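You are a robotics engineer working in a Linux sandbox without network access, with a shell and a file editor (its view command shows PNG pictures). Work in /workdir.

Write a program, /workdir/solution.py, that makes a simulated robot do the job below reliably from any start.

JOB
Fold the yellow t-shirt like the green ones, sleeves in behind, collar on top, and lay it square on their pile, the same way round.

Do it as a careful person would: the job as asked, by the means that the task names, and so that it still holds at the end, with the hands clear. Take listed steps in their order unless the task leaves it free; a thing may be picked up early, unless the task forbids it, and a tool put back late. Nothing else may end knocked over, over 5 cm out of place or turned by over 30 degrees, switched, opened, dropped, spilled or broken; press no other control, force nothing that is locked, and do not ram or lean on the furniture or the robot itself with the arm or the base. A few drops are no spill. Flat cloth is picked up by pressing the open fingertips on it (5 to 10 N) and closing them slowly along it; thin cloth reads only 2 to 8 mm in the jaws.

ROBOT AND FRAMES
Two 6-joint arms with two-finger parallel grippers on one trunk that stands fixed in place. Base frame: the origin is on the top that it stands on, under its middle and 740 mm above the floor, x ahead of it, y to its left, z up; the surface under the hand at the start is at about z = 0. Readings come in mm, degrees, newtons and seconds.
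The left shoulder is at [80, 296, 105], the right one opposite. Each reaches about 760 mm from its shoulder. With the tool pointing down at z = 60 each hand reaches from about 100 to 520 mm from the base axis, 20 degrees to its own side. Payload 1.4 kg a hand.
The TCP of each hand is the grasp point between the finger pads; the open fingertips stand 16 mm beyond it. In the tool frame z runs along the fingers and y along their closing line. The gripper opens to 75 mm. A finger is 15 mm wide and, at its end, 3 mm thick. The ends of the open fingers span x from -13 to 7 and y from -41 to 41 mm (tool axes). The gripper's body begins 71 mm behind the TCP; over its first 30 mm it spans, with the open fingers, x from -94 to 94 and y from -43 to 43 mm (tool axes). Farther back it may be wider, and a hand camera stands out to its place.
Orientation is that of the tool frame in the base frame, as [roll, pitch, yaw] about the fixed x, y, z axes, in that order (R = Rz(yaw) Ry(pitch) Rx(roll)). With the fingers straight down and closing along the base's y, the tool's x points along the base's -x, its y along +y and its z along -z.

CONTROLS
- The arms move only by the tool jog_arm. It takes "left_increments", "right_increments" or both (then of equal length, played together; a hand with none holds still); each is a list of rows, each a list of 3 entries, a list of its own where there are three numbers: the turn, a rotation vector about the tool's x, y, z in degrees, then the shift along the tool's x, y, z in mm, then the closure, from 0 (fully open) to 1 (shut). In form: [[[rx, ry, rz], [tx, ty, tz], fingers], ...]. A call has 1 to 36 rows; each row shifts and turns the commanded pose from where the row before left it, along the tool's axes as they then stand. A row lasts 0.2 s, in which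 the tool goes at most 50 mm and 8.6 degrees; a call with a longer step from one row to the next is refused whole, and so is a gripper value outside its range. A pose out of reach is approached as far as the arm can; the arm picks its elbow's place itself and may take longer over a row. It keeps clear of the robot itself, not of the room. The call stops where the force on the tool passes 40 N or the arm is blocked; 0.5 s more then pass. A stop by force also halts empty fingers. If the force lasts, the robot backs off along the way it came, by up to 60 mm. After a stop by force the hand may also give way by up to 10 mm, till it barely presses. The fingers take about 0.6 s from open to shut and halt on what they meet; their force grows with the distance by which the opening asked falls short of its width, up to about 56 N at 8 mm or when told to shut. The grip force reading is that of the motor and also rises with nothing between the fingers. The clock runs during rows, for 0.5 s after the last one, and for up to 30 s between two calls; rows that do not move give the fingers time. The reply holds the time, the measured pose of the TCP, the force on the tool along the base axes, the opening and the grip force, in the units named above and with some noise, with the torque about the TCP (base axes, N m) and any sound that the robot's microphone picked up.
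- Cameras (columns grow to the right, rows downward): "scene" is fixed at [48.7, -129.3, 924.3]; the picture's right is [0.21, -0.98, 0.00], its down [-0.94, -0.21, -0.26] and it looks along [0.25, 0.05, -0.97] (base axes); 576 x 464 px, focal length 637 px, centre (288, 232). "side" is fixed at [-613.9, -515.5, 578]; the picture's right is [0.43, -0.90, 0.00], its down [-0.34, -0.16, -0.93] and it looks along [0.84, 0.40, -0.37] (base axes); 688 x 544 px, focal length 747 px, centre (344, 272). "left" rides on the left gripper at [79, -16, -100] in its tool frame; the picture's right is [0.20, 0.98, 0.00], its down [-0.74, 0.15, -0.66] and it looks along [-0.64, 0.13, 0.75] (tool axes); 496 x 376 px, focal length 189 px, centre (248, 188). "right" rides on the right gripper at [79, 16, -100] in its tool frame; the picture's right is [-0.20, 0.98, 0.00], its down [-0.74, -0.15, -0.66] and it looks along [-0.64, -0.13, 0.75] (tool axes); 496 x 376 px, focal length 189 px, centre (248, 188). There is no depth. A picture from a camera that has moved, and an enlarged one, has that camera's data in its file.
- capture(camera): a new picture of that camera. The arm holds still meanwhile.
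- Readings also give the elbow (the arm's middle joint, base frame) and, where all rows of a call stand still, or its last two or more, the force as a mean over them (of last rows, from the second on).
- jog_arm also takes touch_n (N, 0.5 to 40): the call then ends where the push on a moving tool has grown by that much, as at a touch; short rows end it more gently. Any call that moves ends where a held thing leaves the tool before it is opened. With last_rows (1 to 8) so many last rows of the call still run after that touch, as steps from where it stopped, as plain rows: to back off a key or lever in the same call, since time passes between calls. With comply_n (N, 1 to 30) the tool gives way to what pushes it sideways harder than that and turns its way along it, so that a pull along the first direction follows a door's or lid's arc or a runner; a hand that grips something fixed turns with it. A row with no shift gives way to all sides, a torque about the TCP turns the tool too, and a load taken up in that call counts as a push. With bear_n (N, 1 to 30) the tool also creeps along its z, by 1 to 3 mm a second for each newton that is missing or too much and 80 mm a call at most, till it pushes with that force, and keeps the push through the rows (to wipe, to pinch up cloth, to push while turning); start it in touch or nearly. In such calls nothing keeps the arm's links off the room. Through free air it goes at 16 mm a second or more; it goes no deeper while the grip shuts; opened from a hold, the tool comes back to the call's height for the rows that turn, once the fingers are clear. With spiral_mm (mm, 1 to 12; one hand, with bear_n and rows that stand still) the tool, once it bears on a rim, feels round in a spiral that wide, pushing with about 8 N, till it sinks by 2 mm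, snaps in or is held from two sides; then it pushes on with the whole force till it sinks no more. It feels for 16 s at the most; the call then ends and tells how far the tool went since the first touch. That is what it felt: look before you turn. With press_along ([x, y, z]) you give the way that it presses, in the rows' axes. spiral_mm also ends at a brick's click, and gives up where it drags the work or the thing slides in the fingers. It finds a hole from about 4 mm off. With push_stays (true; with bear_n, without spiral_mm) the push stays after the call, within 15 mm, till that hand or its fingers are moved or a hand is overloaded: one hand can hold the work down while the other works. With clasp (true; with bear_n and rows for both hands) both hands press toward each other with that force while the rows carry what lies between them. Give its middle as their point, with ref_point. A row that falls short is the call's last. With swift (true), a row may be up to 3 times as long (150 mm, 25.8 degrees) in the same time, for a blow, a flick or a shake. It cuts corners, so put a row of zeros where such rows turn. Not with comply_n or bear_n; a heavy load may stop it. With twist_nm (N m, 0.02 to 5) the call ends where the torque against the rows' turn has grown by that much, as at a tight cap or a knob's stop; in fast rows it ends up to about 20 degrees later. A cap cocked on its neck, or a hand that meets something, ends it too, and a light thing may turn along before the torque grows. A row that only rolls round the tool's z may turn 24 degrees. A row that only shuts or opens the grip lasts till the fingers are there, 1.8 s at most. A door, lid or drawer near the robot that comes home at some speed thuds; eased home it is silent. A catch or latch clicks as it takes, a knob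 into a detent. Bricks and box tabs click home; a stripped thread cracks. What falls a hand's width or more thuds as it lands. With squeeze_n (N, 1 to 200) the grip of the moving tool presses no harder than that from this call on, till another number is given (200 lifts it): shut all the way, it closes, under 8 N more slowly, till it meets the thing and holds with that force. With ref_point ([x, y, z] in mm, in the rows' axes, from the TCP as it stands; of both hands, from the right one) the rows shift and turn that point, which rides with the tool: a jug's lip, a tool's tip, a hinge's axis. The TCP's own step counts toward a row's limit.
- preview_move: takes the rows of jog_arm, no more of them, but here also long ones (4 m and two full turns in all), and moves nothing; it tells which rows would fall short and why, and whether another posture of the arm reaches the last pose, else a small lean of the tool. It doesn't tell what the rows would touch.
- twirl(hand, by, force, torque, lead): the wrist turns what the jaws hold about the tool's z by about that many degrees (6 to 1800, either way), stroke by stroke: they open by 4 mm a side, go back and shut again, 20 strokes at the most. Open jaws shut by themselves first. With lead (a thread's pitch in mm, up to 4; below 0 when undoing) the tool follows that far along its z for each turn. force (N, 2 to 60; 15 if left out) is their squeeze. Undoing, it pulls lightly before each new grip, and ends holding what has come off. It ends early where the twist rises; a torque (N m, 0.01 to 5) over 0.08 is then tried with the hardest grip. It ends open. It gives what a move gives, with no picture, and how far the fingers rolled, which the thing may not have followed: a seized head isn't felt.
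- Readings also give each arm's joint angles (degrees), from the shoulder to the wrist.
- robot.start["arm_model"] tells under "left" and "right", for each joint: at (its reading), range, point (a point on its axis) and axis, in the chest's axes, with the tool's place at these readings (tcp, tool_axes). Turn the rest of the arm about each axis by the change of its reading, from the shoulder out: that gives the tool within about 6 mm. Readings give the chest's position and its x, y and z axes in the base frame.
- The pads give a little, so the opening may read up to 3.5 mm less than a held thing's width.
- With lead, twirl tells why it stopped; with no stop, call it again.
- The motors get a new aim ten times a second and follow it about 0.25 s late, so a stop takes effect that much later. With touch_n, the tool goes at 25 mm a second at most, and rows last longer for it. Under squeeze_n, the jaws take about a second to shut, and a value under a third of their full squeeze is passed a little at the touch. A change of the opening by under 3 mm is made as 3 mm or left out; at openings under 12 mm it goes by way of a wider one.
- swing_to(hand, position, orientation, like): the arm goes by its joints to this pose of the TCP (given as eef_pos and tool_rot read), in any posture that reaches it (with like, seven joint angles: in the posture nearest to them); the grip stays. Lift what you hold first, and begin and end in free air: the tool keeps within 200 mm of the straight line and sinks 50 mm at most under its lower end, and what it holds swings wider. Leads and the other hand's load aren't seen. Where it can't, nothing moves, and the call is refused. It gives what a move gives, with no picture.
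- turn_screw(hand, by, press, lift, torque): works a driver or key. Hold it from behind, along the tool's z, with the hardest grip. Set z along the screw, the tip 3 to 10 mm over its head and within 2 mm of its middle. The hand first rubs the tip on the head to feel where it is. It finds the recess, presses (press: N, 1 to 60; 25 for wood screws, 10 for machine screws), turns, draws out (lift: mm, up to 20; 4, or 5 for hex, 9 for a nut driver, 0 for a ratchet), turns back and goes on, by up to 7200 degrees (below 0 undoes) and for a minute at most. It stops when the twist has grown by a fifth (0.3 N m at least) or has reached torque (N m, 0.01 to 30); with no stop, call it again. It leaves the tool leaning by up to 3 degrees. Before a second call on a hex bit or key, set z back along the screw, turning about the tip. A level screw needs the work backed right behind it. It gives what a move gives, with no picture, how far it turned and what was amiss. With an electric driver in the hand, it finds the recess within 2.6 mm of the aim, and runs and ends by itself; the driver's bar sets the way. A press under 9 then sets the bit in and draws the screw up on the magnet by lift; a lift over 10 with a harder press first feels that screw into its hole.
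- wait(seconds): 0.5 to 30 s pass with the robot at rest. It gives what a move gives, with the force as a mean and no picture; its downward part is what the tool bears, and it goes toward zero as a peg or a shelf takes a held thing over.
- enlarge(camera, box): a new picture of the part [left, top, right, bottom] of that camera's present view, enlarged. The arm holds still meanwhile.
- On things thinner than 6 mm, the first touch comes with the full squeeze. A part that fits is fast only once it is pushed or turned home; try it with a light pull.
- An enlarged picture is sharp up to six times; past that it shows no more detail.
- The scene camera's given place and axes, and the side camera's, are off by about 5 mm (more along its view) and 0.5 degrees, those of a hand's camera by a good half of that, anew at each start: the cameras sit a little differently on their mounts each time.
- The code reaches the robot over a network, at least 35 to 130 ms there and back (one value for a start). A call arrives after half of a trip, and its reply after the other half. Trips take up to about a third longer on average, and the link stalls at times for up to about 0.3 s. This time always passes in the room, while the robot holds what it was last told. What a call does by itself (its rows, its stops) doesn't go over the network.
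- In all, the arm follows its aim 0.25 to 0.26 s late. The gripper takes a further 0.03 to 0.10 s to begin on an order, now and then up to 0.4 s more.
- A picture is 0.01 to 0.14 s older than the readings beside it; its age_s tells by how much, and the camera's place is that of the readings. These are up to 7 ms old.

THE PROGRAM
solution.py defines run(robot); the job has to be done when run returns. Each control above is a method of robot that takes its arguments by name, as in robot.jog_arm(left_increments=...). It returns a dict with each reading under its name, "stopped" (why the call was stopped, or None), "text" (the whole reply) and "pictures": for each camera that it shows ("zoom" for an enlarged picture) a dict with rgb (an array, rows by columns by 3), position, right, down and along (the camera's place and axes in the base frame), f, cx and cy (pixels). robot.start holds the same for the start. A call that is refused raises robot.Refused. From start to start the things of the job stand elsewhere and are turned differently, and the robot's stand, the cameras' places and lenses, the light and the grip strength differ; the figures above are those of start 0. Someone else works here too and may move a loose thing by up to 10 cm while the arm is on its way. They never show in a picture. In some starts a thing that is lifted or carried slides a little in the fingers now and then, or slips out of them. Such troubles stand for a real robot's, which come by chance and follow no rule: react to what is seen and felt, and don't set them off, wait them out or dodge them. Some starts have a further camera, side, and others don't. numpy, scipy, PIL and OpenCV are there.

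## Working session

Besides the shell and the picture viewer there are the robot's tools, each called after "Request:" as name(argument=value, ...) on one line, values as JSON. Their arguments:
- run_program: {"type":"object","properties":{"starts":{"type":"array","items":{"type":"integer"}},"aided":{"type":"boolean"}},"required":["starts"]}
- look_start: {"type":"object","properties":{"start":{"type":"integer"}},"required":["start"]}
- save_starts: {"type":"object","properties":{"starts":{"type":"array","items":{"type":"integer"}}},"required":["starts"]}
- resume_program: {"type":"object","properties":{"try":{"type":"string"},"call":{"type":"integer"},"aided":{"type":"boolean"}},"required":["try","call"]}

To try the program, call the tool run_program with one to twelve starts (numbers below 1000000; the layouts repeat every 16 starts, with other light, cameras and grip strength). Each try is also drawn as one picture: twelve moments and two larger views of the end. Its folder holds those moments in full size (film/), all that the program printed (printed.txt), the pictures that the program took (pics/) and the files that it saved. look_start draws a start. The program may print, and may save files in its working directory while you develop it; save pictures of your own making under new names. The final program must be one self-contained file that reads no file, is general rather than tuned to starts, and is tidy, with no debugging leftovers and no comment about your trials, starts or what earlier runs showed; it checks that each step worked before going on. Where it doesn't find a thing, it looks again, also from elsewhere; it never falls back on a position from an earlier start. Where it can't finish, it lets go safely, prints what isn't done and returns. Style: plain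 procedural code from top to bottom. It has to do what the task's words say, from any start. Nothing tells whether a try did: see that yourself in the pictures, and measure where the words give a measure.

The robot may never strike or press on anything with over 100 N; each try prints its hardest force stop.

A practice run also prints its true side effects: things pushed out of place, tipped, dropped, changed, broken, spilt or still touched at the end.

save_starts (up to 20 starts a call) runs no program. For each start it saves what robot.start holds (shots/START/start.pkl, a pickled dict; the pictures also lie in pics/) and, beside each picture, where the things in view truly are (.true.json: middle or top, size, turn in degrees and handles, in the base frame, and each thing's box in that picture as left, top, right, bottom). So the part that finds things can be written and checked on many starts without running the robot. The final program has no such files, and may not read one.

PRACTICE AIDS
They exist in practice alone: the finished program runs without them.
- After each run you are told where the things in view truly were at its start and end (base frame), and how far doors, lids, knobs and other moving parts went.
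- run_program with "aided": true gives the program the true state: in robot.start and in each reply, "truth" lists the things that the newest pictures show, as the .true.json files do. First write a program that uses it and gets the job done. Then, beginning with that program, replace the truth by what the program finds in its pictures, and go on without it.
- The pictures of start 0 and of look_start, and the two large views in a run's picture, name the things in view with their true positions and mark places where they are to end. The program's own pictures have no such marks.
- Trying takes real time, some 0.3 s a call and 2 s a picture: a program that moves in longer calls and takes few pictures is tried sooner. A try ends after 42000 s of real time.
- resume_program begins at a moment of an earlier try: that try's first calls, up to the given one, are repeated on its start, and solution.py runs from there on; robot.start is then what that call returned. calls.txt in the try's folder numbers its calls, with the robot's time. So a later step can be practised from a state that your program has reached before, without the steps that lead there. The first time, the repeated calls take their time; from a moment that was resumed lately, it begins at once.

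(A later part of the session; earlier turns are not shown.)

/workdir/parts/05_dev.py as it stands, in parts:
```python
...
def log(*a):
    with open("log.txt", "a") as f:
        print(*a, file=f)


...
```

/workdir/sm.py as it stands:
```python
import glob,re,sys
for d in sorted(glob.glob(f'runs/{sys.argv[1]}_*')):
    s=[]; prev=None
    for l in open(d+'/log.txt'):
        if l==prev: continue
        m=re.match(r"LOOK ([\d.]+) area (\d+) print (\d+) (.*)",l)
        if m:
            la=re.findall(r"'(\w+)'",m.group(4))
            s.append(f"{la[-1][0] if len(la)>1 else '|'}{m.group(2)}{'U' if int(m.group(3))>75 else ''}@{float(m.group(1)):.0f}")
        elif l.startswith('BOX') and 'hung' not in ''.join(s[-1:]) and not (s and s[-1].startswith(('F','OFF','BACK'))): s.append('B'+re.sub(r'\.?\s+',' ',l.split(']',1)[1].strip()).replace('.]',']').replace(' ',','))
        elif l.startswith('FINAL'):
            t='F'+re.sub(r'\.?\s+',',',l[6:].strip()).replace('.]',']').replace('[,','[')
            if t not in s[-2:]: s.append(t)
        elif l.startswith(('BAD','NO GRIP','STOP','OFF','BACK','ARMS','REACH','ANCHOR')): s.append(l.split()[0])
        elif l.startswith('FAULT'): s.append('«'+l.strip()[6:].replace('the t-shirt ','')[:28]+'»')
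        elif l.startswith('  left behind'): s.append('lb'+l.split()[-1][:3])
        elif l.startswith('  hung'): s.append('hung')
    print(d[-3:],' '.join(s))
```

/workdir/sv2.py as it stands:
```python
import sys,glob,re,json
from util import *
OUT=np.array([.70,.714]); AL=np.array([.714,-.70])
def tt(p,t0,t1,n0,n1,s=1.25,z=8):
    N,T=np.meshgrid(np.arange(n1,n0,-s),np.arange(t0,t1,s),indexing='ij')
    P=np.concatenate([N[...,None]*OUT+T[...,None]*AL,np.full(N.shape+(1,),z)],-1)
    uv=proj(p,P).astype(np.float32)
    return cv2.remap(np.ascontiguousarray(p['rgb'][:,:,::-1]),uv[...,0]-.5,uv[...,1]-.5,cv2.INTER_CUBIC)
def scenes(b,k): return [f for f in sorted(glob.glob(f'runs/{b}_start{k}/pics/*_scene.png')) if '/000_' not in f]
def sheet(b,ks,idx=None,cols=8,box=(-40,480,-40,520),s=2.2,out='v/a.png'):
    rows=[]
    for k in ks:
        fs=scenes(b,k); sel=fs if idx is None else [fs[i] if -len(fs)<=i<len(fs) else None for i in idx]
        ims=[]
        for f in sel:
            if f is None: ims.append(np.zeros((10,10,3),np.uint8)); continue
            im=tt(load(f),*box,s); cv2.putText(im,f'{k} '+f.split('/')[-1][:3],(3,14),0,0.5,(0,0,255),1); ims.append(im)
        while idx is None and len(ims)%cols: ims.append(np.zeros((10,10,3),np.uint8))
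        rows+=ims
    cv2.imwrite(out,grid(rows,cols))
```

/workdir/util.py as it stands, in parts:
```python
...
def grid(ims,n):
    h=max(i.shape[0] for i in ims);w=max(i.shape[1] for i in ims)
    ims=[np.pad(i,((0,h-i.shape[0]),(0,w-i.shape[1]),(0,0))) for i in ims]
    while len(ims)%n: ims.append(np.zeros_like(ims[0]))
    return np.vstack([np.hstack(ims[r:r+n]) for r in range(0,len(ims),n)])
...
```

Request:
run_program(starts=[224,226,227,228,229,230,231,232,233,236,238,239], aided=true)

```text
start 224: the program ran to its end; ended at 190 s after 114 calls; force stops 0; side effects: none; picture: runs/050_start224/film.png
truly, at the start (base frame, mm): yellow stamped t-shirt middle [228.0, -173.0, 30.0], its own corners (two of the hem, then the upper outer ends) [[195.0, -189.0, 2.0], [161.0, -141.0, 2.0], [174.0, -181.0, 23.0], [252.0, -148.0, 2.0]], the middle of its top edge [207.0, -104.0, 2.0], 21% lying open; folded green t-shirt middle [449.0, -400.0, 31.0], turned -61.0 degrees; folded green t-shirt middle [455.0, -392.0, 10.0], turned -63.0 degrees
truly, at the end (base frame, mm): yellow stamped t-shirt middle [450.0, -412.0, 56.0], its own corners (two of the hem, then the upper outer ends) [[511.0, -336.0, 51.0], [526.0, -393.0, 54.0], [475.0, -420.0, 61.0], [385.0, -337.0, 55.0]], the middle of its top edge [527.0, -347.0, 43.0], 27% lying open; folded green t-shirt middle [449.0, -400.0, 31.0], turned -61.0 degrees; folded green t-shirt middle [455.0, -392.0, 10.0], turned -63.0 degrees
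DEV the t-shirt is not folded neatly
The t-shirt lies folded on the pile.

start 226: the program ran to its end; ended at 164 s after 91 calls; force stops 0; side effects: none; picture: runs/050_start226/film.png
truly, at the start (base frame, mm): yellow stamped t-shirt middle [228.0, -173.0, 30.0], its own corners (two of the hem, then the upper outer ends) [[195.0, -189.0, 2.0], [161.0, -141.0, 2.0], [174.0, -181.0, 23.0], [252.0, -148.0, 2.0]], the middle of its top edge [207.0, -104.0, 2.0], 21% lying open; folded green t-shirt middle [500.0, -366.0, 31.0], turned -57.0 degrees; folded green t-shirt middle [508.0, -360.0, 10.0], turned -60.0 degrees
truly, at the end (base frame, mm): yellow stamped t-shirt middle [349.0, 26.0, 14.0], its own corners (two of the hem, then the upper outer ends) [[387.0, 96.0, 5.0], [414.0, 56.0, 14.0], [426.0, -70.0, 1.0], [340.0, 83.0, 9.0]], the middle of its top edge [456.0, 103.0, 2.0], 32% lying open; folded green t-shirt middle [500.0, -366.0, 31.0], turned -57.0 degrees; folded green t-shirt middle [508.0, -360.0, 10.0], turned -60.0 degrees
The t-shirt lies folded on the pile.

start 227: the program ran to its end; ended at 186 s after 112 calls; force stops 0; side effects: none; picture: runs/050_start227/film.png
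truly, at the start (base frame, mm): yellow stamped t-shirt middle [228.0, -173.0, 30.0], its own corners (two of the hem, then the upper outer ends) [[195.0, -189.0, 2.0], [161.0, -141.0, 2.0], [174.0, -181.0, 23.0], [252.0, -148.0, 2.0]], the middle of its top edge [207.0, -104.0, 2.0], 21% lying open; folded green t-shirt middle [450.0, -426.0, 31.0], turned -71.0 degrees; folded green t-shirt middle [453.0, -417.0, 10.0], turned -73.0 degrees
truly, at the end (base frame, mm): yellow stamped t-shirt middle [429.0, -416.0, 58.0], its own corners (two of the hem, then the upper outer ends) [[503.0, -364.0, 51.0], [472.0, -408.0, 53.0], [445.0, -418.0, 59.0], [408.0, -370.0, 60.0]], the middle of its top edge [531.0, -378.0, 43.0], 25% lying open; folded green t-shirt middle [450.0, -424.0, 31.0], turned -70.0 degrees; folded green t-shirt middle [453.0, -416.0, 10.0], turned -73.0 degrees
The t-shirt lies folded on the pile.

start 228: the program ran to its end; ended at 110 s after 55 calls; force stops 0; side effects: none; picture: runs/050_start228/film.png
truly, at the start (base frame, mm): yellow stamped t-shirt middle [228.0, -173.0, 30.0], its own corners (two of the hem, then the upper outer ends) [[195.0, -189.0, 2.0], [161.0, -141.0, 2.0], [174.0, -181.0, 23.0], [252.0, -148.0, 2.0]], the middle of its top edge [207.0, -104.0, 2.0], 21% lying open; folded green t-shirt middle [472.0, -367.0, 31.0], turned -62.0 degrees; folded green t-shirt middle [478.0, -359.0, 10.0], turned -64.0 degrees
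truly, at the end (base frame, mm): yellow stamped t-shirt middle [318.0, 24.0, 10.0], its own corners (two of the hem, then the upper outer ends) [[344.0, 261.0, 8.0], [536.0, 91.0, 2.0], [424.0, -127.0, 11.0], [134.0, 58.0, 1.0]], the middle of its top edge [257.0, -86.0, 2.0], 71% lying open; folded green t-shirt middle [472.0, -367.0, 31.0], turned -62.0 degrees; folded green t-shirt middle [478.0, -359.0, 10.0], turned -64.0 degrees
Not done: dev

start 229: the program ran to its end; ended at 184 s after 110 calls; force stops 0; side effects: none; picture: runs/050_start229/film.png
truly, at the start (base frame, mm): yellow stamped t-shirt middle [228.0, -173.0, 30.0], its own corners (two of the hem, then the upper outer ends) [[195.0, -189.0, 2.0], [161.0, -141.0, 2.0], [174.0, -181.0, 23.0], [252.0, -148.0, 2.0]], the middle of its top edge [207.0, -104.0, 2.0], 21% lying open; folded green t-shirt middle [474.0, -321.0, 31.0], turned -73.0 degrees; folded green t-shirt middle [477.0, -312.0, 10.0], turned -76.0 degrees
truly, at the end (base frame, mm): yellow stamped t-shirt middle [466.0, -332.0, 57.0], its own corners (two of the hem, then the upper outer ends) [[530.0, -288.0, 54.0], [539.0, -326.0, 51.0], [517.0, -341.0, 58.0], [440.0, -323.0, 46.0]], the middle of its top edge [558.0, -285.0, 52.0], 26% lying open; folded green t-shirt middle [474.0, -321.0, 31.0], turned -73.0 degrees; folded green t-shirt middle [477.0, -312.0, 10.0], turned -76.0 degrees
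The t-shirt lies folded on the pile.

start 230: the program ran to its end; ended at 215 s after 132 calls; force stops 0; side effects: fair pile was pushed out of place; picture: runs/050_start230/film.png
truly, at the start (base frame, mm): yellow stamped t-shirt middle [228.0, -173.0, 30.0], its own corners (two of the hem, then the upper outer ends) [[195.0, -189.0, 2.0], [161.0, -141.0, 2.0], [174.0, -181.0, 23.0], [252.0, -148.0, 2.0]], the middle of its top edge [207.0, -104.0, 2.0], 21% lying open; folded green t-shirt middle [525.0, -378.0, 31.0], turned -11.0 degrees; folded green t-shirt middle [524.0, -370.0, 10.0], turned -14.0 degrees
truly, at the end (base frame, mm): yellow stamped t-shirt middle [506.0, -295.0, 65.0], its own corners (two of the hem, then the upper outer ends) [[574.0, -344.0, 28.0], [540.0, -272.0, 43.0], [536.0, -289.0, 51.0], [476.0, -279.0, 43.0]], the middle of its top edge [527.0, -213.0, 43.0], 25% lying open; folded green t-shirt middle [489.0, -276.0, 10.0], turned -14.0 degrees; folded green t-shirt middle [484.0, -262.0, 31.0], turned -13.0 degrees
DEV the t-shirt is not folded to the size of the others
The t-shirt lies folded on the pile.

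start 231: the program ran to its end; ended at 212 s after 129 calls; force stops 0; side effects: fair pile was pushed out of place; picture: runs/050_start231/film.png
truly, at the start (base frame, mm): yellow stamped t-shirt middle [228.0, -173.0, 30.0], its own corners (two of the hem, then the upper outer ends) [[195.0, -189.0, 2.0], [161.0, -141.0, 2.0], [174.0, -181.0, 23.0], [252.0, -148.0, 2.0]], the middle of its top edge [207.0, -104.0, 2.0], 21% lying open; folded green t-shirt middle [406.0, -432.0, 31.0], turned -29.0 degrees; folded green t-shirt middle [404.0, -417.0, 10.0], turned -31.0 degrees
truly, at the end (base frame, mm): yellow stamped t-shirt middle [399.0, -360.0, 56.0], its own corners (two of the hem, then the upper outer ends) [[432.0, -286.0, 55.0], [453.0, -307.0, 50.0], [452.0, -362.0, 56.0], [356.0, -321.0, 51.0]], the middle of its top edge [464.0, -270.0, 43.0], 26% lying open; folded green t-shirt middle [402.0, -355.0, 31.0], turned -31.0 degrees; folded green t-shirt middle [402.0, -353.0, 10.0], turned -32.0 degrees
The t-shirt lies folded on the pile.

start 232: the program ran to its end; ended at 188 s after 117 calls; force stops 0; side effects: none; picture: runs/050_start232/film.png
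truly, at the start (base frame, mm): yellow stamped t-shirt middle [228.0, -173.0, 30.0], its own corners (two of the hem, then the upper outer ends) [[195.0, -189.0, 2.0], [161.0, -141.0, 2.0], [174.0, -181.0, 23.0], [252.0, -148.0, 2.0]], the middle of its top edge [207.0, -104.0, 2.0], 21% lying open; folded green t-shirt middle [475.0, -325.0, 31.0], turned -52.0 degrees; folded green t-shirt middle [485.0, -320.0, 10.0], turned -54.0 degrees
truly, at the end (base frame, mm): yellow stamped t-shirt middle [461.0, -329.0, 59.0], its own corners (two of the hem, then the upper outer ends) [[529.0, -260.0, 43.0], [554.0, -317.0, 53.0], [504.0, -355.0, 52.0], [396.0, -292.0, 55.0]], the middle of its top edge [543.0, -263.0, 54.0], 24% lying open; folded green t-shirt middle [473.0, -320.0, 31.0], turned -51.0 degrees; folded green t-shirt middle [483.0, -317.0, 10.0], turned -54.0 degrees
The t-shirt lies folded on the pile.

start 233: the program ran to its end; ended at 113 s after 49 calls; force stops 0; side effects: none; picture: runs/050_start233/film.png
truly, at the start (base frame, mm): yellow stamped t-shirt middle [228.0, -173.0, 30.0], its own corners (two of the hem, then the upper outer ends) [[195.0, -189.0, 2.0], [161.0, -141.0, 2.0], [174.0, -181.0, 23.0], [252.0, -148.0, 2.0]], the middle of its top edge [207.0, -104.0, 2.0], 21% lying open; folded green t-shirt middle [524.0, -372.0, 31.0], turned -68.0 degrees; folded green t-shirt middle [528.0, -362.0, 10.0], turned -71.0 degrees
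truly, at the end (base frame, mm): yellow stamped t-shirt middle [305.0, -20.0, 7.0], its own corners (two of the hem, then the upper outer ends) [[342.0, 249.0, 2.0], [548.0, 37.0, 2.0], [328.0, -171.0, 6.0], [115.0, 26.0, 6.0]], the middle of its top edge [220.0, -144.0, 9.0], 84% lying open; folded green t-shirt middle [524.0, -372.0, 31.0], turned -68.0 degrees
Not done: dev

start 236: the program ran to its end; ended at 135 s after 76 calls; force stops 0; side effects: none; picture: runs/050_start236/film.png
truly, at the start (base frame, mm): yellow stamped t-shirt middle [228.0, -173.0, 30.0], its own corners (two of the hem, then the upper outer ends) [[195.0, -189.0, 2.0], [161.0, -141.0, 2.0], [174.0, -181.0, 23.0], [252.0, -148.0, 2.0]], the middle of its top edge [207.0, -104.0, 2.0], 21% lying open; folded green t-shirt middle [493.0, -341.0, 31.0], turned -45.0 degrees; folded green t-shirt middle [498.0, -332.0, 10.0], turned -48.0 degrees
truly, at the end (base frame, mm): yellow stamped t-shirt middle [335.0, 12.0, 15.0], its own corners (two of the hem, then the upper outer ends) [[366.0, 97.0, 9.0], [419.0, 47.0, 9.0], [405.0, -26.0, 16.0], [310.0, 58.0, 8.0]], the middle of its top edge [415.0, 90.0, 2.0], 30% lying open; folded green t-shirt middle [493.0, -341.0, 31.0], turned -45.0 degrees; folded green t-shirt middle [498.0, -332.0, 10.0], turned -48.0 degrees
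The t-shirt lies folded on the pile.

start 238: the program ran to its end; ended at 183 s after 115 calls; force stops 0; side effects: none; picture: runs/050_start238/film.png
truly, at the start (base frame, mm): yellow stamped t-shirt middle [228.0, -173.0, 30.0], its own corners (two of the hem, then the upper outer ends) [[195.0, -189.0, 2.0], [161.0, -141.0, 2.0], [174.0, -181.0, 23.0], [252.0, -148.0, 2.0]], the middle of its top edge [207.0, -104.0, 2.0], 21% lying open; folded green t-shirt middle [449.0, -374.0, 31.0], turned -75.0 degrees; folded green t-shirt middle [453.0, -366.0, 10.0], turned -77.0 degrees
truly, at the end (base frame, mm): yellow stamped t-shirt middle [419.0, -382.0, 59.0], its own corners (two of the hem, then the upper outer ends) [[430.0, -350.0, 51.0], [475.0, -380.0, 47.0], [446.0, -451.0, 59.0], [435.0, -283.0, 40.0]], the middle of its top edge [541.0, -327.0, 43.0], 32% lying open; folded green t-shirt middle [449.0, -374.0, 31.0], turned -75.0 degrees; folded green t-shirt middle [453.0, -366.0, 10.0], turned -77.0 degrees
DEV the t-shirt is not folded to the size of the others
The t-shirt lies folded on the pile.

start 239: the program ran to its end; ended at 187 s after 112 calls; force stops 0; side effects: none; picture: runs/050_start239/film.png
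truly, at the start (base frame, mm): yellow stamped t-shirt middle [228.0, -173.0, 30.0], its own corners (two of the hem, then the upper outer ends) [[195.0, -189.0, 2.0], [161.0, -141.0, 2.0], [174.0, -181.0, 23.0], [252.0, -148.0, 2.0]], the middle of its top edge [207.0, -104.0, 2.0], 21% lying open; folded green t-shirt middle [479.0, -364.0, 31.0], turned -40.0 degrees; folded green t-shirt middle [482.0, -350.0, 10.0], turned -42.0 degrees
truly, at the end (base frame, mm): yellow stamped t-shirt middle [460.0, -372.0, 55.0], its own corners (two of the hem, then the upper outer ends) [[490.0, -291.0, 52.0], [520.0, -324.0, 49.0], [518.0, -388.0, 50.0], [401.0, -338.0, 50.0]], the middle of its top edge [534.0, -282.0, 43.0], 27% lying open; folded green t-shirt middle [479.0, -364.0, 31.0], turned -40.0 degrees; folded green t-shirt middle [482.0, -350.0, 10.0], turned -42.0 degrees
The t-shirt lies folded on the pile.
```

```bash
cd /workdir; python sm.py 050 | cut -c1-260; python tr.py 050 | uniq;  python pk.py 050 12 224 226 227 229 230 231 232 236 238 239 2>&1 | tail -3; grep -h "flat\|LOOK" runs/050_start{228,233}/log.txt
```

```text
224 |30@3 d102@34 h136@55 STOP STOP STOP ARMS B50,[220,180],0.99,10,27 lb-39 hung F[3,-14],3,[215,194],[223,203],green,16,[29,23] «186.9 is not folded neatly»
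226 |30@3 d85@38 h126@57 h129@77 B42,[228,221],0.94,11,33 BAD
227 |30@2 d112@33 h131@53 B39,[222,174],0.99,11,25 ARMS lb-35 hung F[-6,12],2,[214,180],[219,184],green,0,[24,17] «182.4 None»
228 |29@2 d101@39 h114@59 h115@79 e104@110
229 |29@2 d97@46 h133@65 ARMS B53,[222,179],0.97,12,25 lb-25 hung F[2,-6],4,[209,184],[218,192],green,4,[16,9] «180.4 None»
230 |30@3 d99@43 h135@63 B39,[225,197],0.98,9,26 lb-33 hung F[-11,-25],-8,[203,207],[227,212],green,12,[23,6] «211.3 is not folded to the s»
231 |31@3 d104@46 h139@66 B41,[220,178],0.99,6,25 lb-9. hung F[5,-6],-1,[218,182],[224,186],green,6,[24,9] «207.8 None»
232 |30@3 d85@44 h130@70 ARMS ARMS B41,[215,166],0.98,16,31 ARMS lb-26 hung F[0,7],1,[206,173],[211,177],green,0,[21,-5] «184.3 None»
233 |31@2 STOP d48@21 d87@69 e99@92 h127@112
236 |30@2 d100@35 h130@55 B38,[227,205],0.93,16,42 BAD
238 |31@2 d88@42 h138@61 B40,[238,194],0.96,9,35 lb-0. hung F[-8,21],11,[232,227],[243,248],green,0,[20,11] «179.7 is not folded to the s»
239 |31@2 d103@40 h139@60 B43,[221,185],0.99,10,25 lb-21 hung F[-2,8],1,[222,187],[226,191],green,0,[26,11] «183.2 None»
050_224 [  3. -14.] 3 [215. 194.] [223. 203.]  | crease [[-92, -114], [-103, 68]] collar [[109, -79], [103, 80]] neck [94.  9.] top 83 pile err [ 9. -6.] 0
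050_227 [-6. 12.] 2 [214. 180.] [219. 184.]  | crease [[-106, -76], [-110, 95]] collar [[88, -61], [95, 95]] neck [92. 16.] top 84 pile err [ 4. -2.] -1
050_229 [ 2. -6.] 4 [209. 184.] [218. 192.]  | crease [[-93, -105], [-108, 68]] collar [[106, -82], [105, 59]] neck [91. 10.] top 88 pile err [ 4. -3.] 0
050_230 [-11. -25.] -8 [203. 207.] [227. 212.]  | crease [[-98, -104], [-76, 68]] collar [[23, -120], [94, 68]] neck [ 57. -31.] top 141 pile err [ -9. -12.] 2
050_231 [ 5. -6.] -1 [218. 182.] [224. 186.]  | crease [[-105, -90], [-99, 85]] collar [[103, -85], [110, 73]] neck [105.  -9.] top 82 pile err [ 1. -1.] -1
050_232 [0. 7.] 1 [206. 173.] [211. 177.]  | crease [[-106, -80], [-101, 84]] collar [[92, -66], [110, 63]] neck [90.  0.] top 88 pile err [ -2. -22.] -3
050_238 [-8. 21.] 11 [232. 227.] [243. 248.]  | crease [[-113, -90], [-117, 86]] collar [[97, -56], [51, 128]] neck [101.  22.] top 90 pile err [ 5. -1.] 1
050_239 [-2.  8.] 1 [222. 187.] [226. 191.]  | crease [[-112, -90], [-112, 94]] collar [[98, -67], [90, 93]] neck [98. 11.] top 79 pile err [-2.  3.] -1
LOOK 2.4 area 29 print 0 ['none']
LOOK 38.9 area 101 print 0 ['none', 'diagonal']
LOOK 59.2 area 114 print 0 ['none', 'diagonal', 'hem']
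LOOK 78.9 area 115 print 0 ['none', 'diagonal', 'hem', 'hem']
LOOK 110.2 area 104 print 0 ['none', 'diagonal', 'hem', 'hem', 'ends']
LOOK 2.5 area 31 print 0 ['none']
LOOK 21.2 area 48 print 0 ['none', 'diagonal']
LOOK 69.2 area 87 print 0 ['none', 'drawn', 'diagonal']
LOOK 91.9 area 99 print 0 ['none', 'drawn', 'diagonal', 'ends']
LOOK 112.3 area 127 print 0 ['none', 'drawn', 'diagonal', 'ends', 'hem']
```

View /workdir/v/a.png

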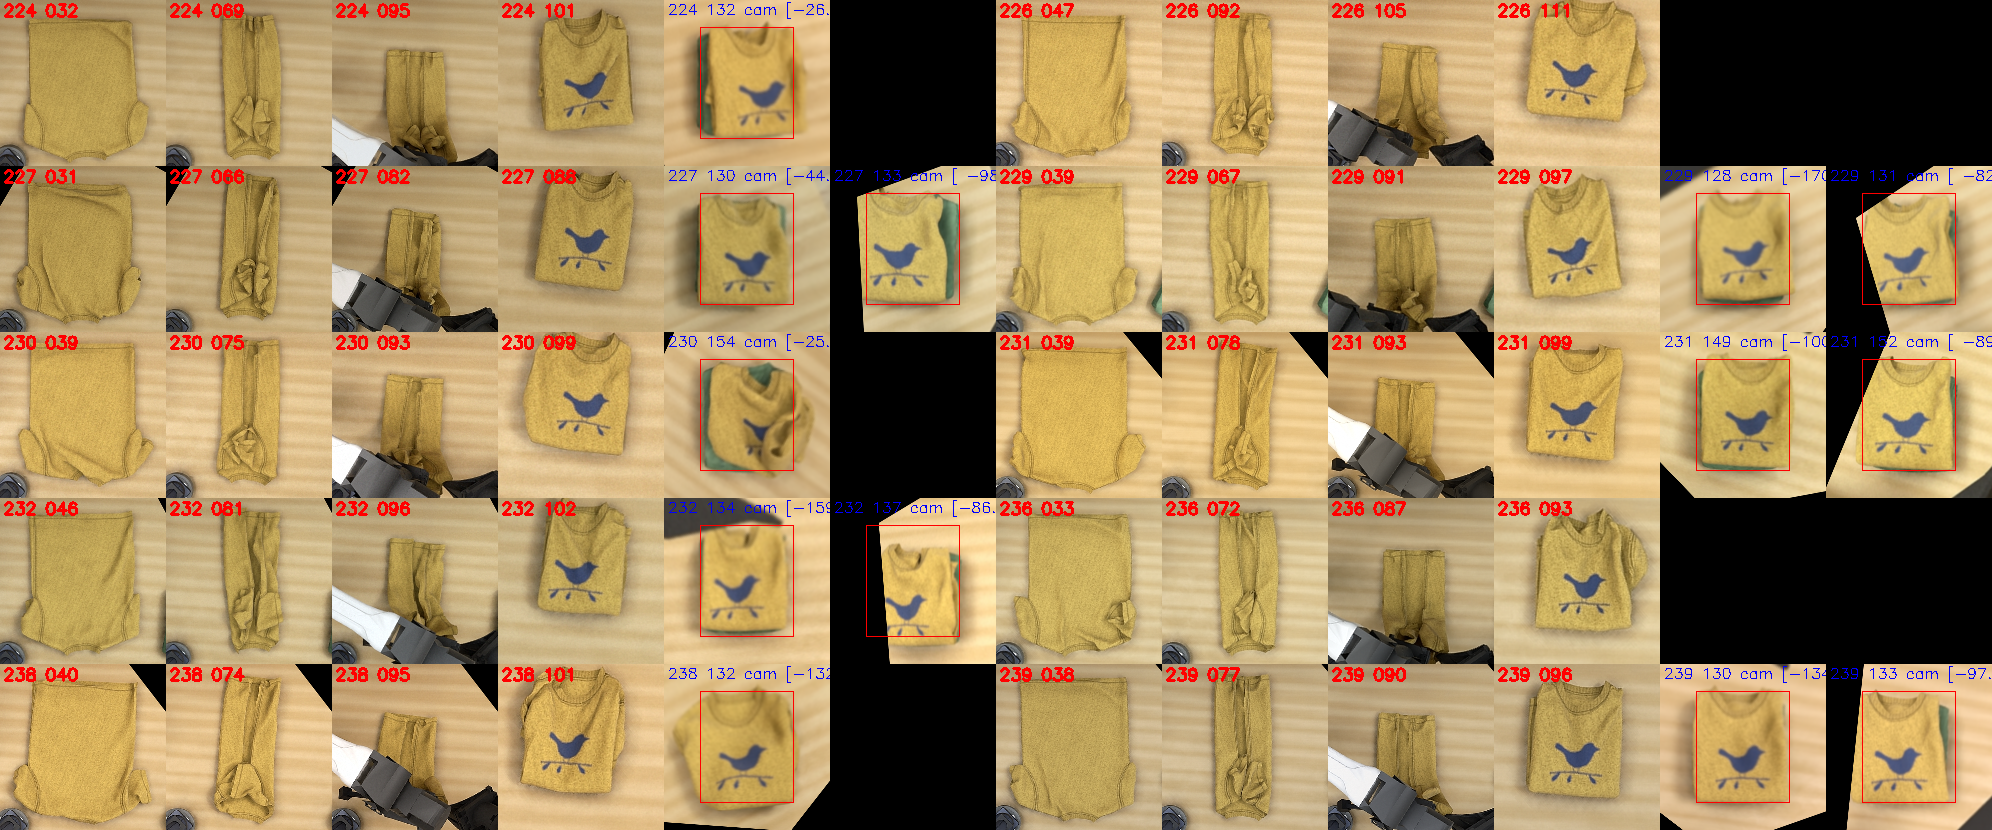

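```bash
cd /workdir; cat sh2.py | head -40; python sh2.py 050 224 226 227 229 230 231 232 236 238 239
```

```text
# sh2.py BATCHGLOB: shoulder pinch numbers and pictures (strip's collar end with holds, pack)
from eg2 import *
from pk import events
ims=[]
for d in sorted(glob.glob(f'runs/{sys.argv[1]}_*')):
    if len(sys.argv)>2 and d[-3:] not in sys.argv[2:]: continue
    L=open(d+'/log.txt').read().split('\n'); err=scene_error(load(d+'/pics/000_scene.png'))
    T=[float(l.split()[1]) for l in open(d+'/calls.txt') if 'capture' in l or 'enlarge' in l]
    P=list(zip(T,[f for f in sorted(glob.glob(d+'/pics/*.png')) if '/000_' not in f]))
    def at(t,cam): return remounted(load(min((abs(a-t),f) for a,f in P if f.endswith(cam+'.png'))[1]),err)
    TN=np.array([ALONG,OUT])
    for i,l in enumerate(L):
        if l.startswith('STRIP'): ts=float(l.split()[1]); pin={}; es=[]
        if l.startswith('  edge') and 'es' in dir(): es.append(l.split()[1][0]+l.split()[2][:-2])
        if l.startswith('  pinch') and 'pin' in dir(): pin[l.split()[2]]=(arr(l)[0],float(l.split()[-1]))
        if l.startswith('  lifted'): lf=arr(l)
        if l.startswith('  half'):
            hf=arr(l); b=next((m for m in L[i:] if m.startswith('BOX')),None)
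            if b is None: continue
            tb=float(b.split()[1]); top=[json.loads(m.split()[1])[3] for m in L[i:L.index(b)] if m.startswith('   truth')]
            sep=lambda a,b: round(np.linalg.norm(a[:2]-b[:2]))
            print(d[5:].replace('start',''),es,'gaps',pin['l'][1],pin['r'][1],'pinch',(TN@pin['l'][0][:2]).round(),(TN@pin['r'][0][:2]).round(),'sep',sep(pin['l'][0],pin['r'][0]),sep(lf[0],lf[2]),sep(hf[0],hf[2]),'half',(TN@hf[0][:2]).round(),(TN@hf[2][:2]).round(),hf[0][2],hf[2][2],'top',top[-1:])
            for p,c,pts in ((at(ts,'scene'),(213,90),[pin['l'][0],pin['r'][0]]),(at(tb,'scene'),(213,250),[hf[0],hf[2]])):
                A,B=np.meshgrid(c[1]+np.arange(140,-140,-1.2),c[0]+np.arange(-125,125,1.2),indexing='ij'); col,sh=sample(p,np.stack([B,A],-1)@TN,18.)
                im=np.ascontiguousarray((col*sh[...,None])[...,::-1].astype(np.uint8))
                for q in pts: t,n=TN@q[:2]; cv2.circle(im,(int((t-c[0]+125)/1.2),int((c[1]+140-n)/1.2)),3,(0,0,255),1)
                cv2.putText(im,d[5:8]+' '+d[-3:],(3,12),0,0.45,(0,0,255),1); ims.append(im)
cv2.imwrite('v/a.png',grid(ims,8))
050_224 ['l6', 'l2', 'r-4', 'r3'] gaps 2.6 3.1 pinch [183.  32.] [280.  47.] sep 99 88 96 half [185. 351.] [281. 349.] 36.0 46.0 top [41]
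050_226 ['l4', 'r-0'] gaps 3.5 2.4 pinch [152.  59.] [266.  45.] sep 115 117 128 half [173. 355.] [301. 353.] 44.0 47.0 top [40]
050_227 ['l-3', 'l9', 'r1'] gaps 3.2 3.5 pinch [171.  64.] [263.  53.] sep 92 93 99 half [187. 362.] [285. 346.] 42.0 43.0 top [40]
050_229 ['l-5', 'l4', 'l-8', 'l6', 'r1'] gaps 2.6 3.6 pinch [164.  46.] [256.  51.] sep 92 96 94 half [168. 351.] [261. 345.] 43.0 52.0 top [47]
050_230 ['l13', 'l9', 'r-1', 'r6'] gaps 3.8 3.0 pinch [145.  47.] [264.  53.] sep 118 116 126 half [164. 354.] [288. 334.] 44.0 51.0 top [40]
050_231 ['l2', 'r-8', 'r7'] gaps 3.2 2.9 pinch [147.  50.] [241.  46.] sep 94 96 105 half [160. 360.] [264. 349.] 42.0 48.0 top [40]
050_232 ['l6', 'r-8', 'r4'] gaps 3.5 3.1 pinch [209.  34.] [276.  70.] sep 76 64 81 half [195. 380.] [273. 360.] 36.0 46.0 top [50]
050_236 ['l3', 'r-3', 'r6'] gaps 3.2 3.5 pinch [172.  43.] [268.  48.] sep 96 96 95 half [182. 345.] [276. 332.] 42.0 44.0 top [45]
050_238 ['l2', 'l7', 'r-5', 'r4'] gaps 3.5 3.0 pinch [140.  64.] [246.  58.] sep 106 93 102 half [163. 355.] [265. 347.] 42.0 53.0 top [44]
050_239 ['l4', 'r7'] gaps 2.6 3.0 pinch [164.  36.] [266.  41.] sep 102 107 102 half [177. 341.] [277. 323.] 45.0 41.0 top [38]
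```

View /workdir/v/a.png

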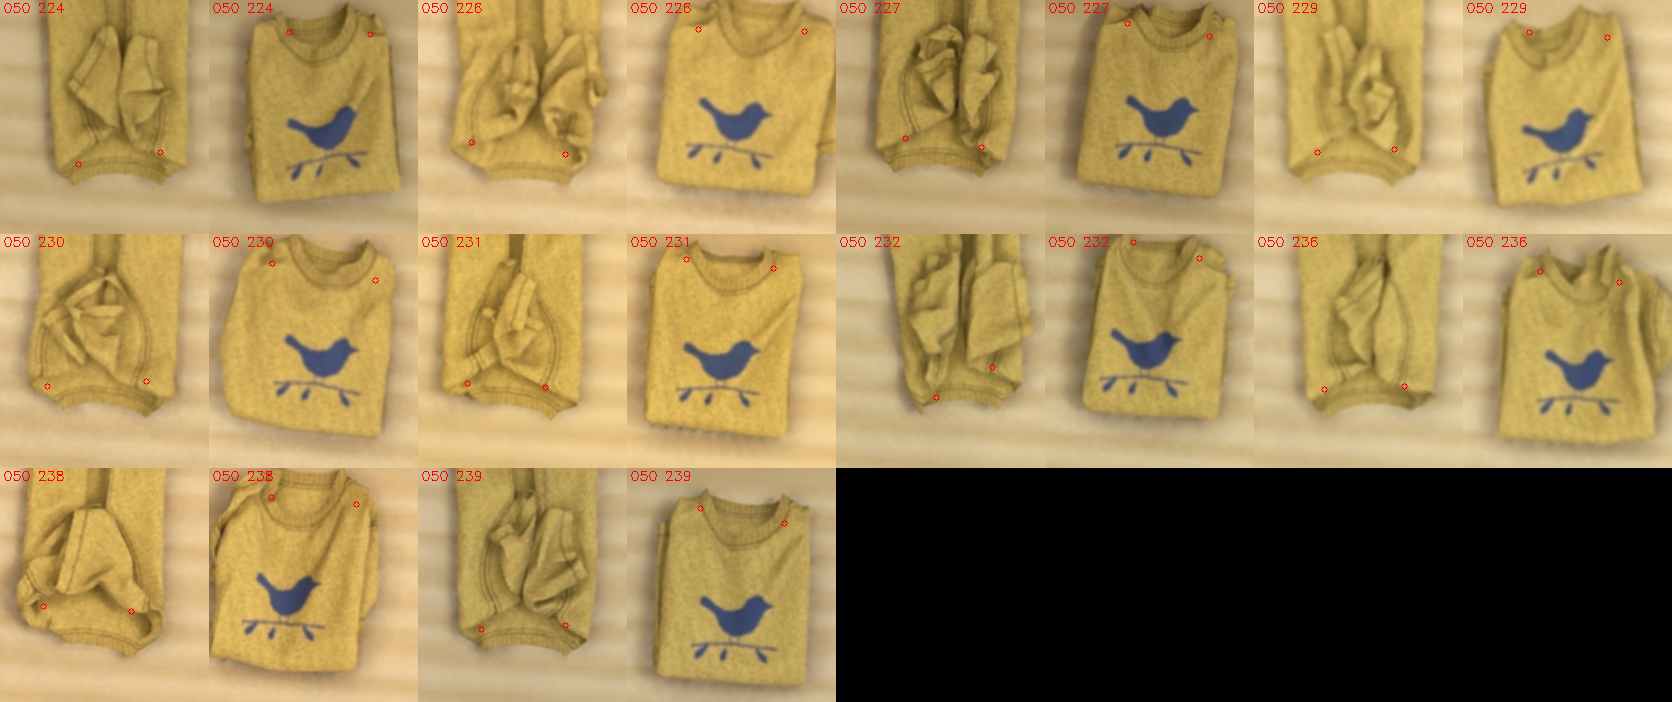

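```bash
cd /workdir; cat eg.py; cat eg2.py; grep -n "take_shoulders\|take_corners" -A3 parts_044/60_fold.py parts_047/60_fold.py | head -40; grep -A14 "^STRIP" runs/050_start236/log.txt | tail -16 | cut -c1-250
```

```text
# eg.py BATCH hand k...: the hand camera's pictures at the pack's pinch
from pk import *
def pics(d,hand):
    T=[float(l.split()[1]) for l in open(d+'/calls.txt') if 'capture' in l or 'enlarge' in l]
    P=[(t,f) for t,f in zip(T,[f for f in sorted(glob.glob(d+'/pics/*.png')) if '/000_' not in f]) if f.endswith(hand+'.png')]
    on=False; out=[]; t=0; n=-1; k=0
    for l in open(d+'/log.txt'):
        if l.startswith('  holds left'): on=True; n+=1
        if l.startswith(('  raised','LOOK')): on=False
        if l.startswith('  hover'): t=float(l.split()[1]); k=0
        if on and l.startswith('  edge '+hand):
            out.append((n,l.split()[2],[f for a,f in P if a>t][k])); k+=1
    return out
if __name__=='__main__':
    ims=[]
    for k in sys.argv[3:]:
        for n,e,f in pics(f'runs/{sys.argv[1]}_start{k}',sys.argv[2]):
            im=cv2.resize(cv2.imread(f)[:250,100:400],(330,275)); cv2.putText(im,f'{k}:{n} {e}',(3,16),0,0.6,(0,0,255),2); ims.append(im)
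    cv2.imwrite('v/a.png',grid(ims,6))
# rectified hand views at the pack's pinch
from eg import *
def arr(s): return [np.array([float(v) for v in re.split(r'[,\s]+',t.strip()) if v]) for t in re.findall(r'\[([^\[\]]*)\]',s)]
def cases(d):
    T=[float(l.split()[1]) for l in open(d+'/calls.txt') if 'capture' in l or 'enlarge' in l]
    P=list(zip(T,[f for f in sorted(glob.glob(d+'/pics/*.png')) if '/000_' not in f]))
    err=scene_error(load(d+'/pics/000_scene.png'))
    on=False; out=[]; n=-1; want={}
    for l in open(d+'/log.txt'):
        if l.startswith('BOX') and not on: bt=float(l.split()[1]); mid=arr(l)[0]; ax=toward(float(l.split(']')[1].split()[0]))
        if l.startswith('  holds left'): on=True; n+=1; sc=remounted(load(min((abs(a-bt),f) for a,f in P if f.endswith('scene.png'))[1]),err); seen=set()
        if l.startswith('  holds'): want[l.split()[1]]=(arr(l)[0],*map(float,l.split(']')[1].split()))
        if l.startswith(('  raised','LOOK')): on=False
        if l.startswith('  hover'): t=float(l.split()[1]); k={'left':0,'right':0}
        if on and l.startswith('  edge'):
            h=l.split()[1]; f=[f for a,f in P if a>t and f.endswith(h+'.png')][k[h]]; k[h]+=1
            out.append(dict(name=f'{d[-3:]}:{n}',hand=h,f=f,e=l.split()[2],tips=arr(l)[0],scene=sc,mid=mid,axis=ax,want=want[h],first=h not in seen)); seen.add(h)
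    return out
if __name__=='__main__':
    R={'left':[],'right':[]}
    for d in sorted(glob.glob('runs/04[47]_*')):
        for c in cases(d):
            if not c['first']: continue
            F=frame_of(c['axis']); o=[]
            for p in (c['scene'],load(c['f'])):
                col,sh=sample(p,GRID,28.0); b=ndimage.binary_opening(sh&(col[...,2]>col[...,0]+3)&(col[...,2]>col[...,1])&(np.linalg.norm(GRID-c['mid'],axis=-1)<110)&(col.sum(-1)>100))
                L=(GRID[b]-c['mid'])@F.T; s=SIDE[c['hand']]
                L=L[L[:,0]>np.percentile(L[:,0],55)]; L=L[s*L[:,1]>np.percentile(s*L[:,1],85)]
                o.append(L.mean(0))
            tp=F@(c['tips'][:2]-c['mid']); err=o[0]-o[1]
            print(c['name'],c['hand'],'mark',o[0].round(),'err',err.round(),'read',tp.round(),'true-wanted station',round(tp[0]+err[0]-c['want'][1]),'e',c['e']); R[c['hand']].append([*err,tp[0]+err[0]-c['want'][1]])
    for h in R: print(h,np.median(R[h],0).round(),np.std(R[h],0).round())
parts_044/60_fold.py:128:def take_corners(robot, corners, ways, depths, lean=0.0, least=0.0, aside=0.0):
parts_044/60_fold.py-129-    """Pinches two corners (hand -> corner), each along its way out; the left hand makes room for the right.
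parts_044/60_fold.py-130-
parts_044/60_fold.py-131-    With the hands leaned outward, their outer fingers scoop up the lowest layer too."""
--
parts_044/60_fold.py:151:    held = take_corners(robot, {h: corners[h] + 10.0 * (axis + s * across) for h, s in SIDE.items()}, corner_ways(axis, 45.0), dict.fromkeys(SIDE, 28.0), 6.0, 2.4)
parts_044/60_fold.py-152-    if held is None:
parts_044/60_fold.py-153-        return None
parts_044/60_fold.py-154-
--
parts_047/60_fold.py:133:def take_corners(robot, corners, ways, depths, lean=0.0, least=0.0, aside=0.0):
parts_047/60_fold.py-134-    """Pinches two corners (hand -> corner), each along its way out; the left hand makes room for the right.
parts_047/60_fold.py-135-
parts_047/60_fold.py-136-    With the hands leaned outward, their outer fingers scoop up the lowest layer too."""
--
parts_047/60_fold.py:156:    held = take_corners(robot, {h: corners[h] + 10.0 * (axis + s * across) for h, s in SIDE.items()}, corner_ways(axis, 45.0), dict.fromkeys(SIDE, 28.0), 6.0, 2.4)
parts_047/60_fold.py-157-    if held is None:
parts_047/60_fold.py-158-        return None
parts_047/60_fold.py-159-
STRIP 99.9 -1.0 [87, 88, 87, 87, 88, 87, 88, 87, 87, 87, 86, 86, 81, 80, 80, 79, 79, 77, 75] 5.0
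STRIP 99.9 1.0 [76, 80, 83, 86, 87, 89, 90, 91, 91, 91, 90, 88, 87, 87, 85, 85, 85, 84, 82] 9.0
  hover 103.9 l [138,-86,33,1,5,13] e[-2,5,11] gap 42.5
  edge left 3.5 [140. -91.   7.]
  pinch 107.4 l [153,-90,7,2,6,14] e[-10,-2,21] gap 3.2
  hover 111.6 r [224,-188,24,3,4,38] e[-2,-4,2] gap 44.0
  edge right -3.5 [ 227. -185.    4.]
  edge right 6.5 [ 228. -175.    4.]
  pinch 117.4 r [225,-154,3,5,5,39] e[3,-1,14] gap 3.5
  lifted 120.6 l [160,-97,206,23,1,-15] e[6,-4,2] gap 3.2 r [225,-167,192,29,29,64] e[3,-2,-5] gap 3.5
   truth [[[360,98,23],[414,41,22],[248,-139,116],[192,-61,107]],[170,-155,184],0.38,216,[[139,-83,189],[246,-180,188],[452,5,4],[322,137,2]]]
HALF 120.6 325 0 [-292.    6.] [array([396., -75.]), array([402.,  81.])] [array([387., -44.]), array([384.,  46.])] [(np.float64(15.491342818176571), np.float64(91.10388309187769)), (np.float64(17.207854322131674), np.float64(91.33220854438788))]
  half 124.7 l [371,119,42,22,-8,-12] e[-3,2,6] gap 3.0 r [429,44,44,11,36,106] e[-8,-4,8] gap 3.2
   truth [[[366,97,9],[419,47,9],[405,-26,16],[310,58,8]],[415,90,2],0.3,45,[[196,14,10],[329,-118,12],[461,0,18],[371,144,30]]]
BOX 135.1 [345.  15.] 38 [227. 205.] 0.93 16 42
BAD FOLD 135.1
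```

```bash
cd /workdir; cat > sp.py <<'E'
# sp.py BATCH k...: hand camera pictures at the shoulder pinches (last one of each hand), lifted view, pack
from pk import *
ims=[]
for k in sys.argv[2:]:
    d=f'runs/{sys.argv[1]}_start{k}'
    T=[float(l.split()[1]) for l in open(d+'/calls.txt') if 'capture' in l or 'enlarge' in l]
    P=list(zip(T,[f for f in sorted(glob.glob(d+'/pics/*.png')) if '/000_' not in f]))
    for l in open(d+'/log.txt'):
        if l.startswith('STRIP'): ts=float(l.split()[1])
        if l.startswith('  lifted'):
            tl=float(l.split()[1])
            for h in ('left','right'):
                f=[f for t,f in P if ts<t<tl and f.endswith(h+'.png')][-1]
                im=cv2.resize(cv2.imread(f)[20:240,110:390],(336,264),interpolation=cv2.INTER_CUBIC); cv2.putText(im,f'{k} {h}',(3,16),0,0.6,(0,0,255),2); ims.append(im)
            break
cv2.imwrite('v/a.png',grid(ims,6))
E
python sp.py 050 226 230 236 238 224 227 229 231 232 239
```

```text
(no output)
```

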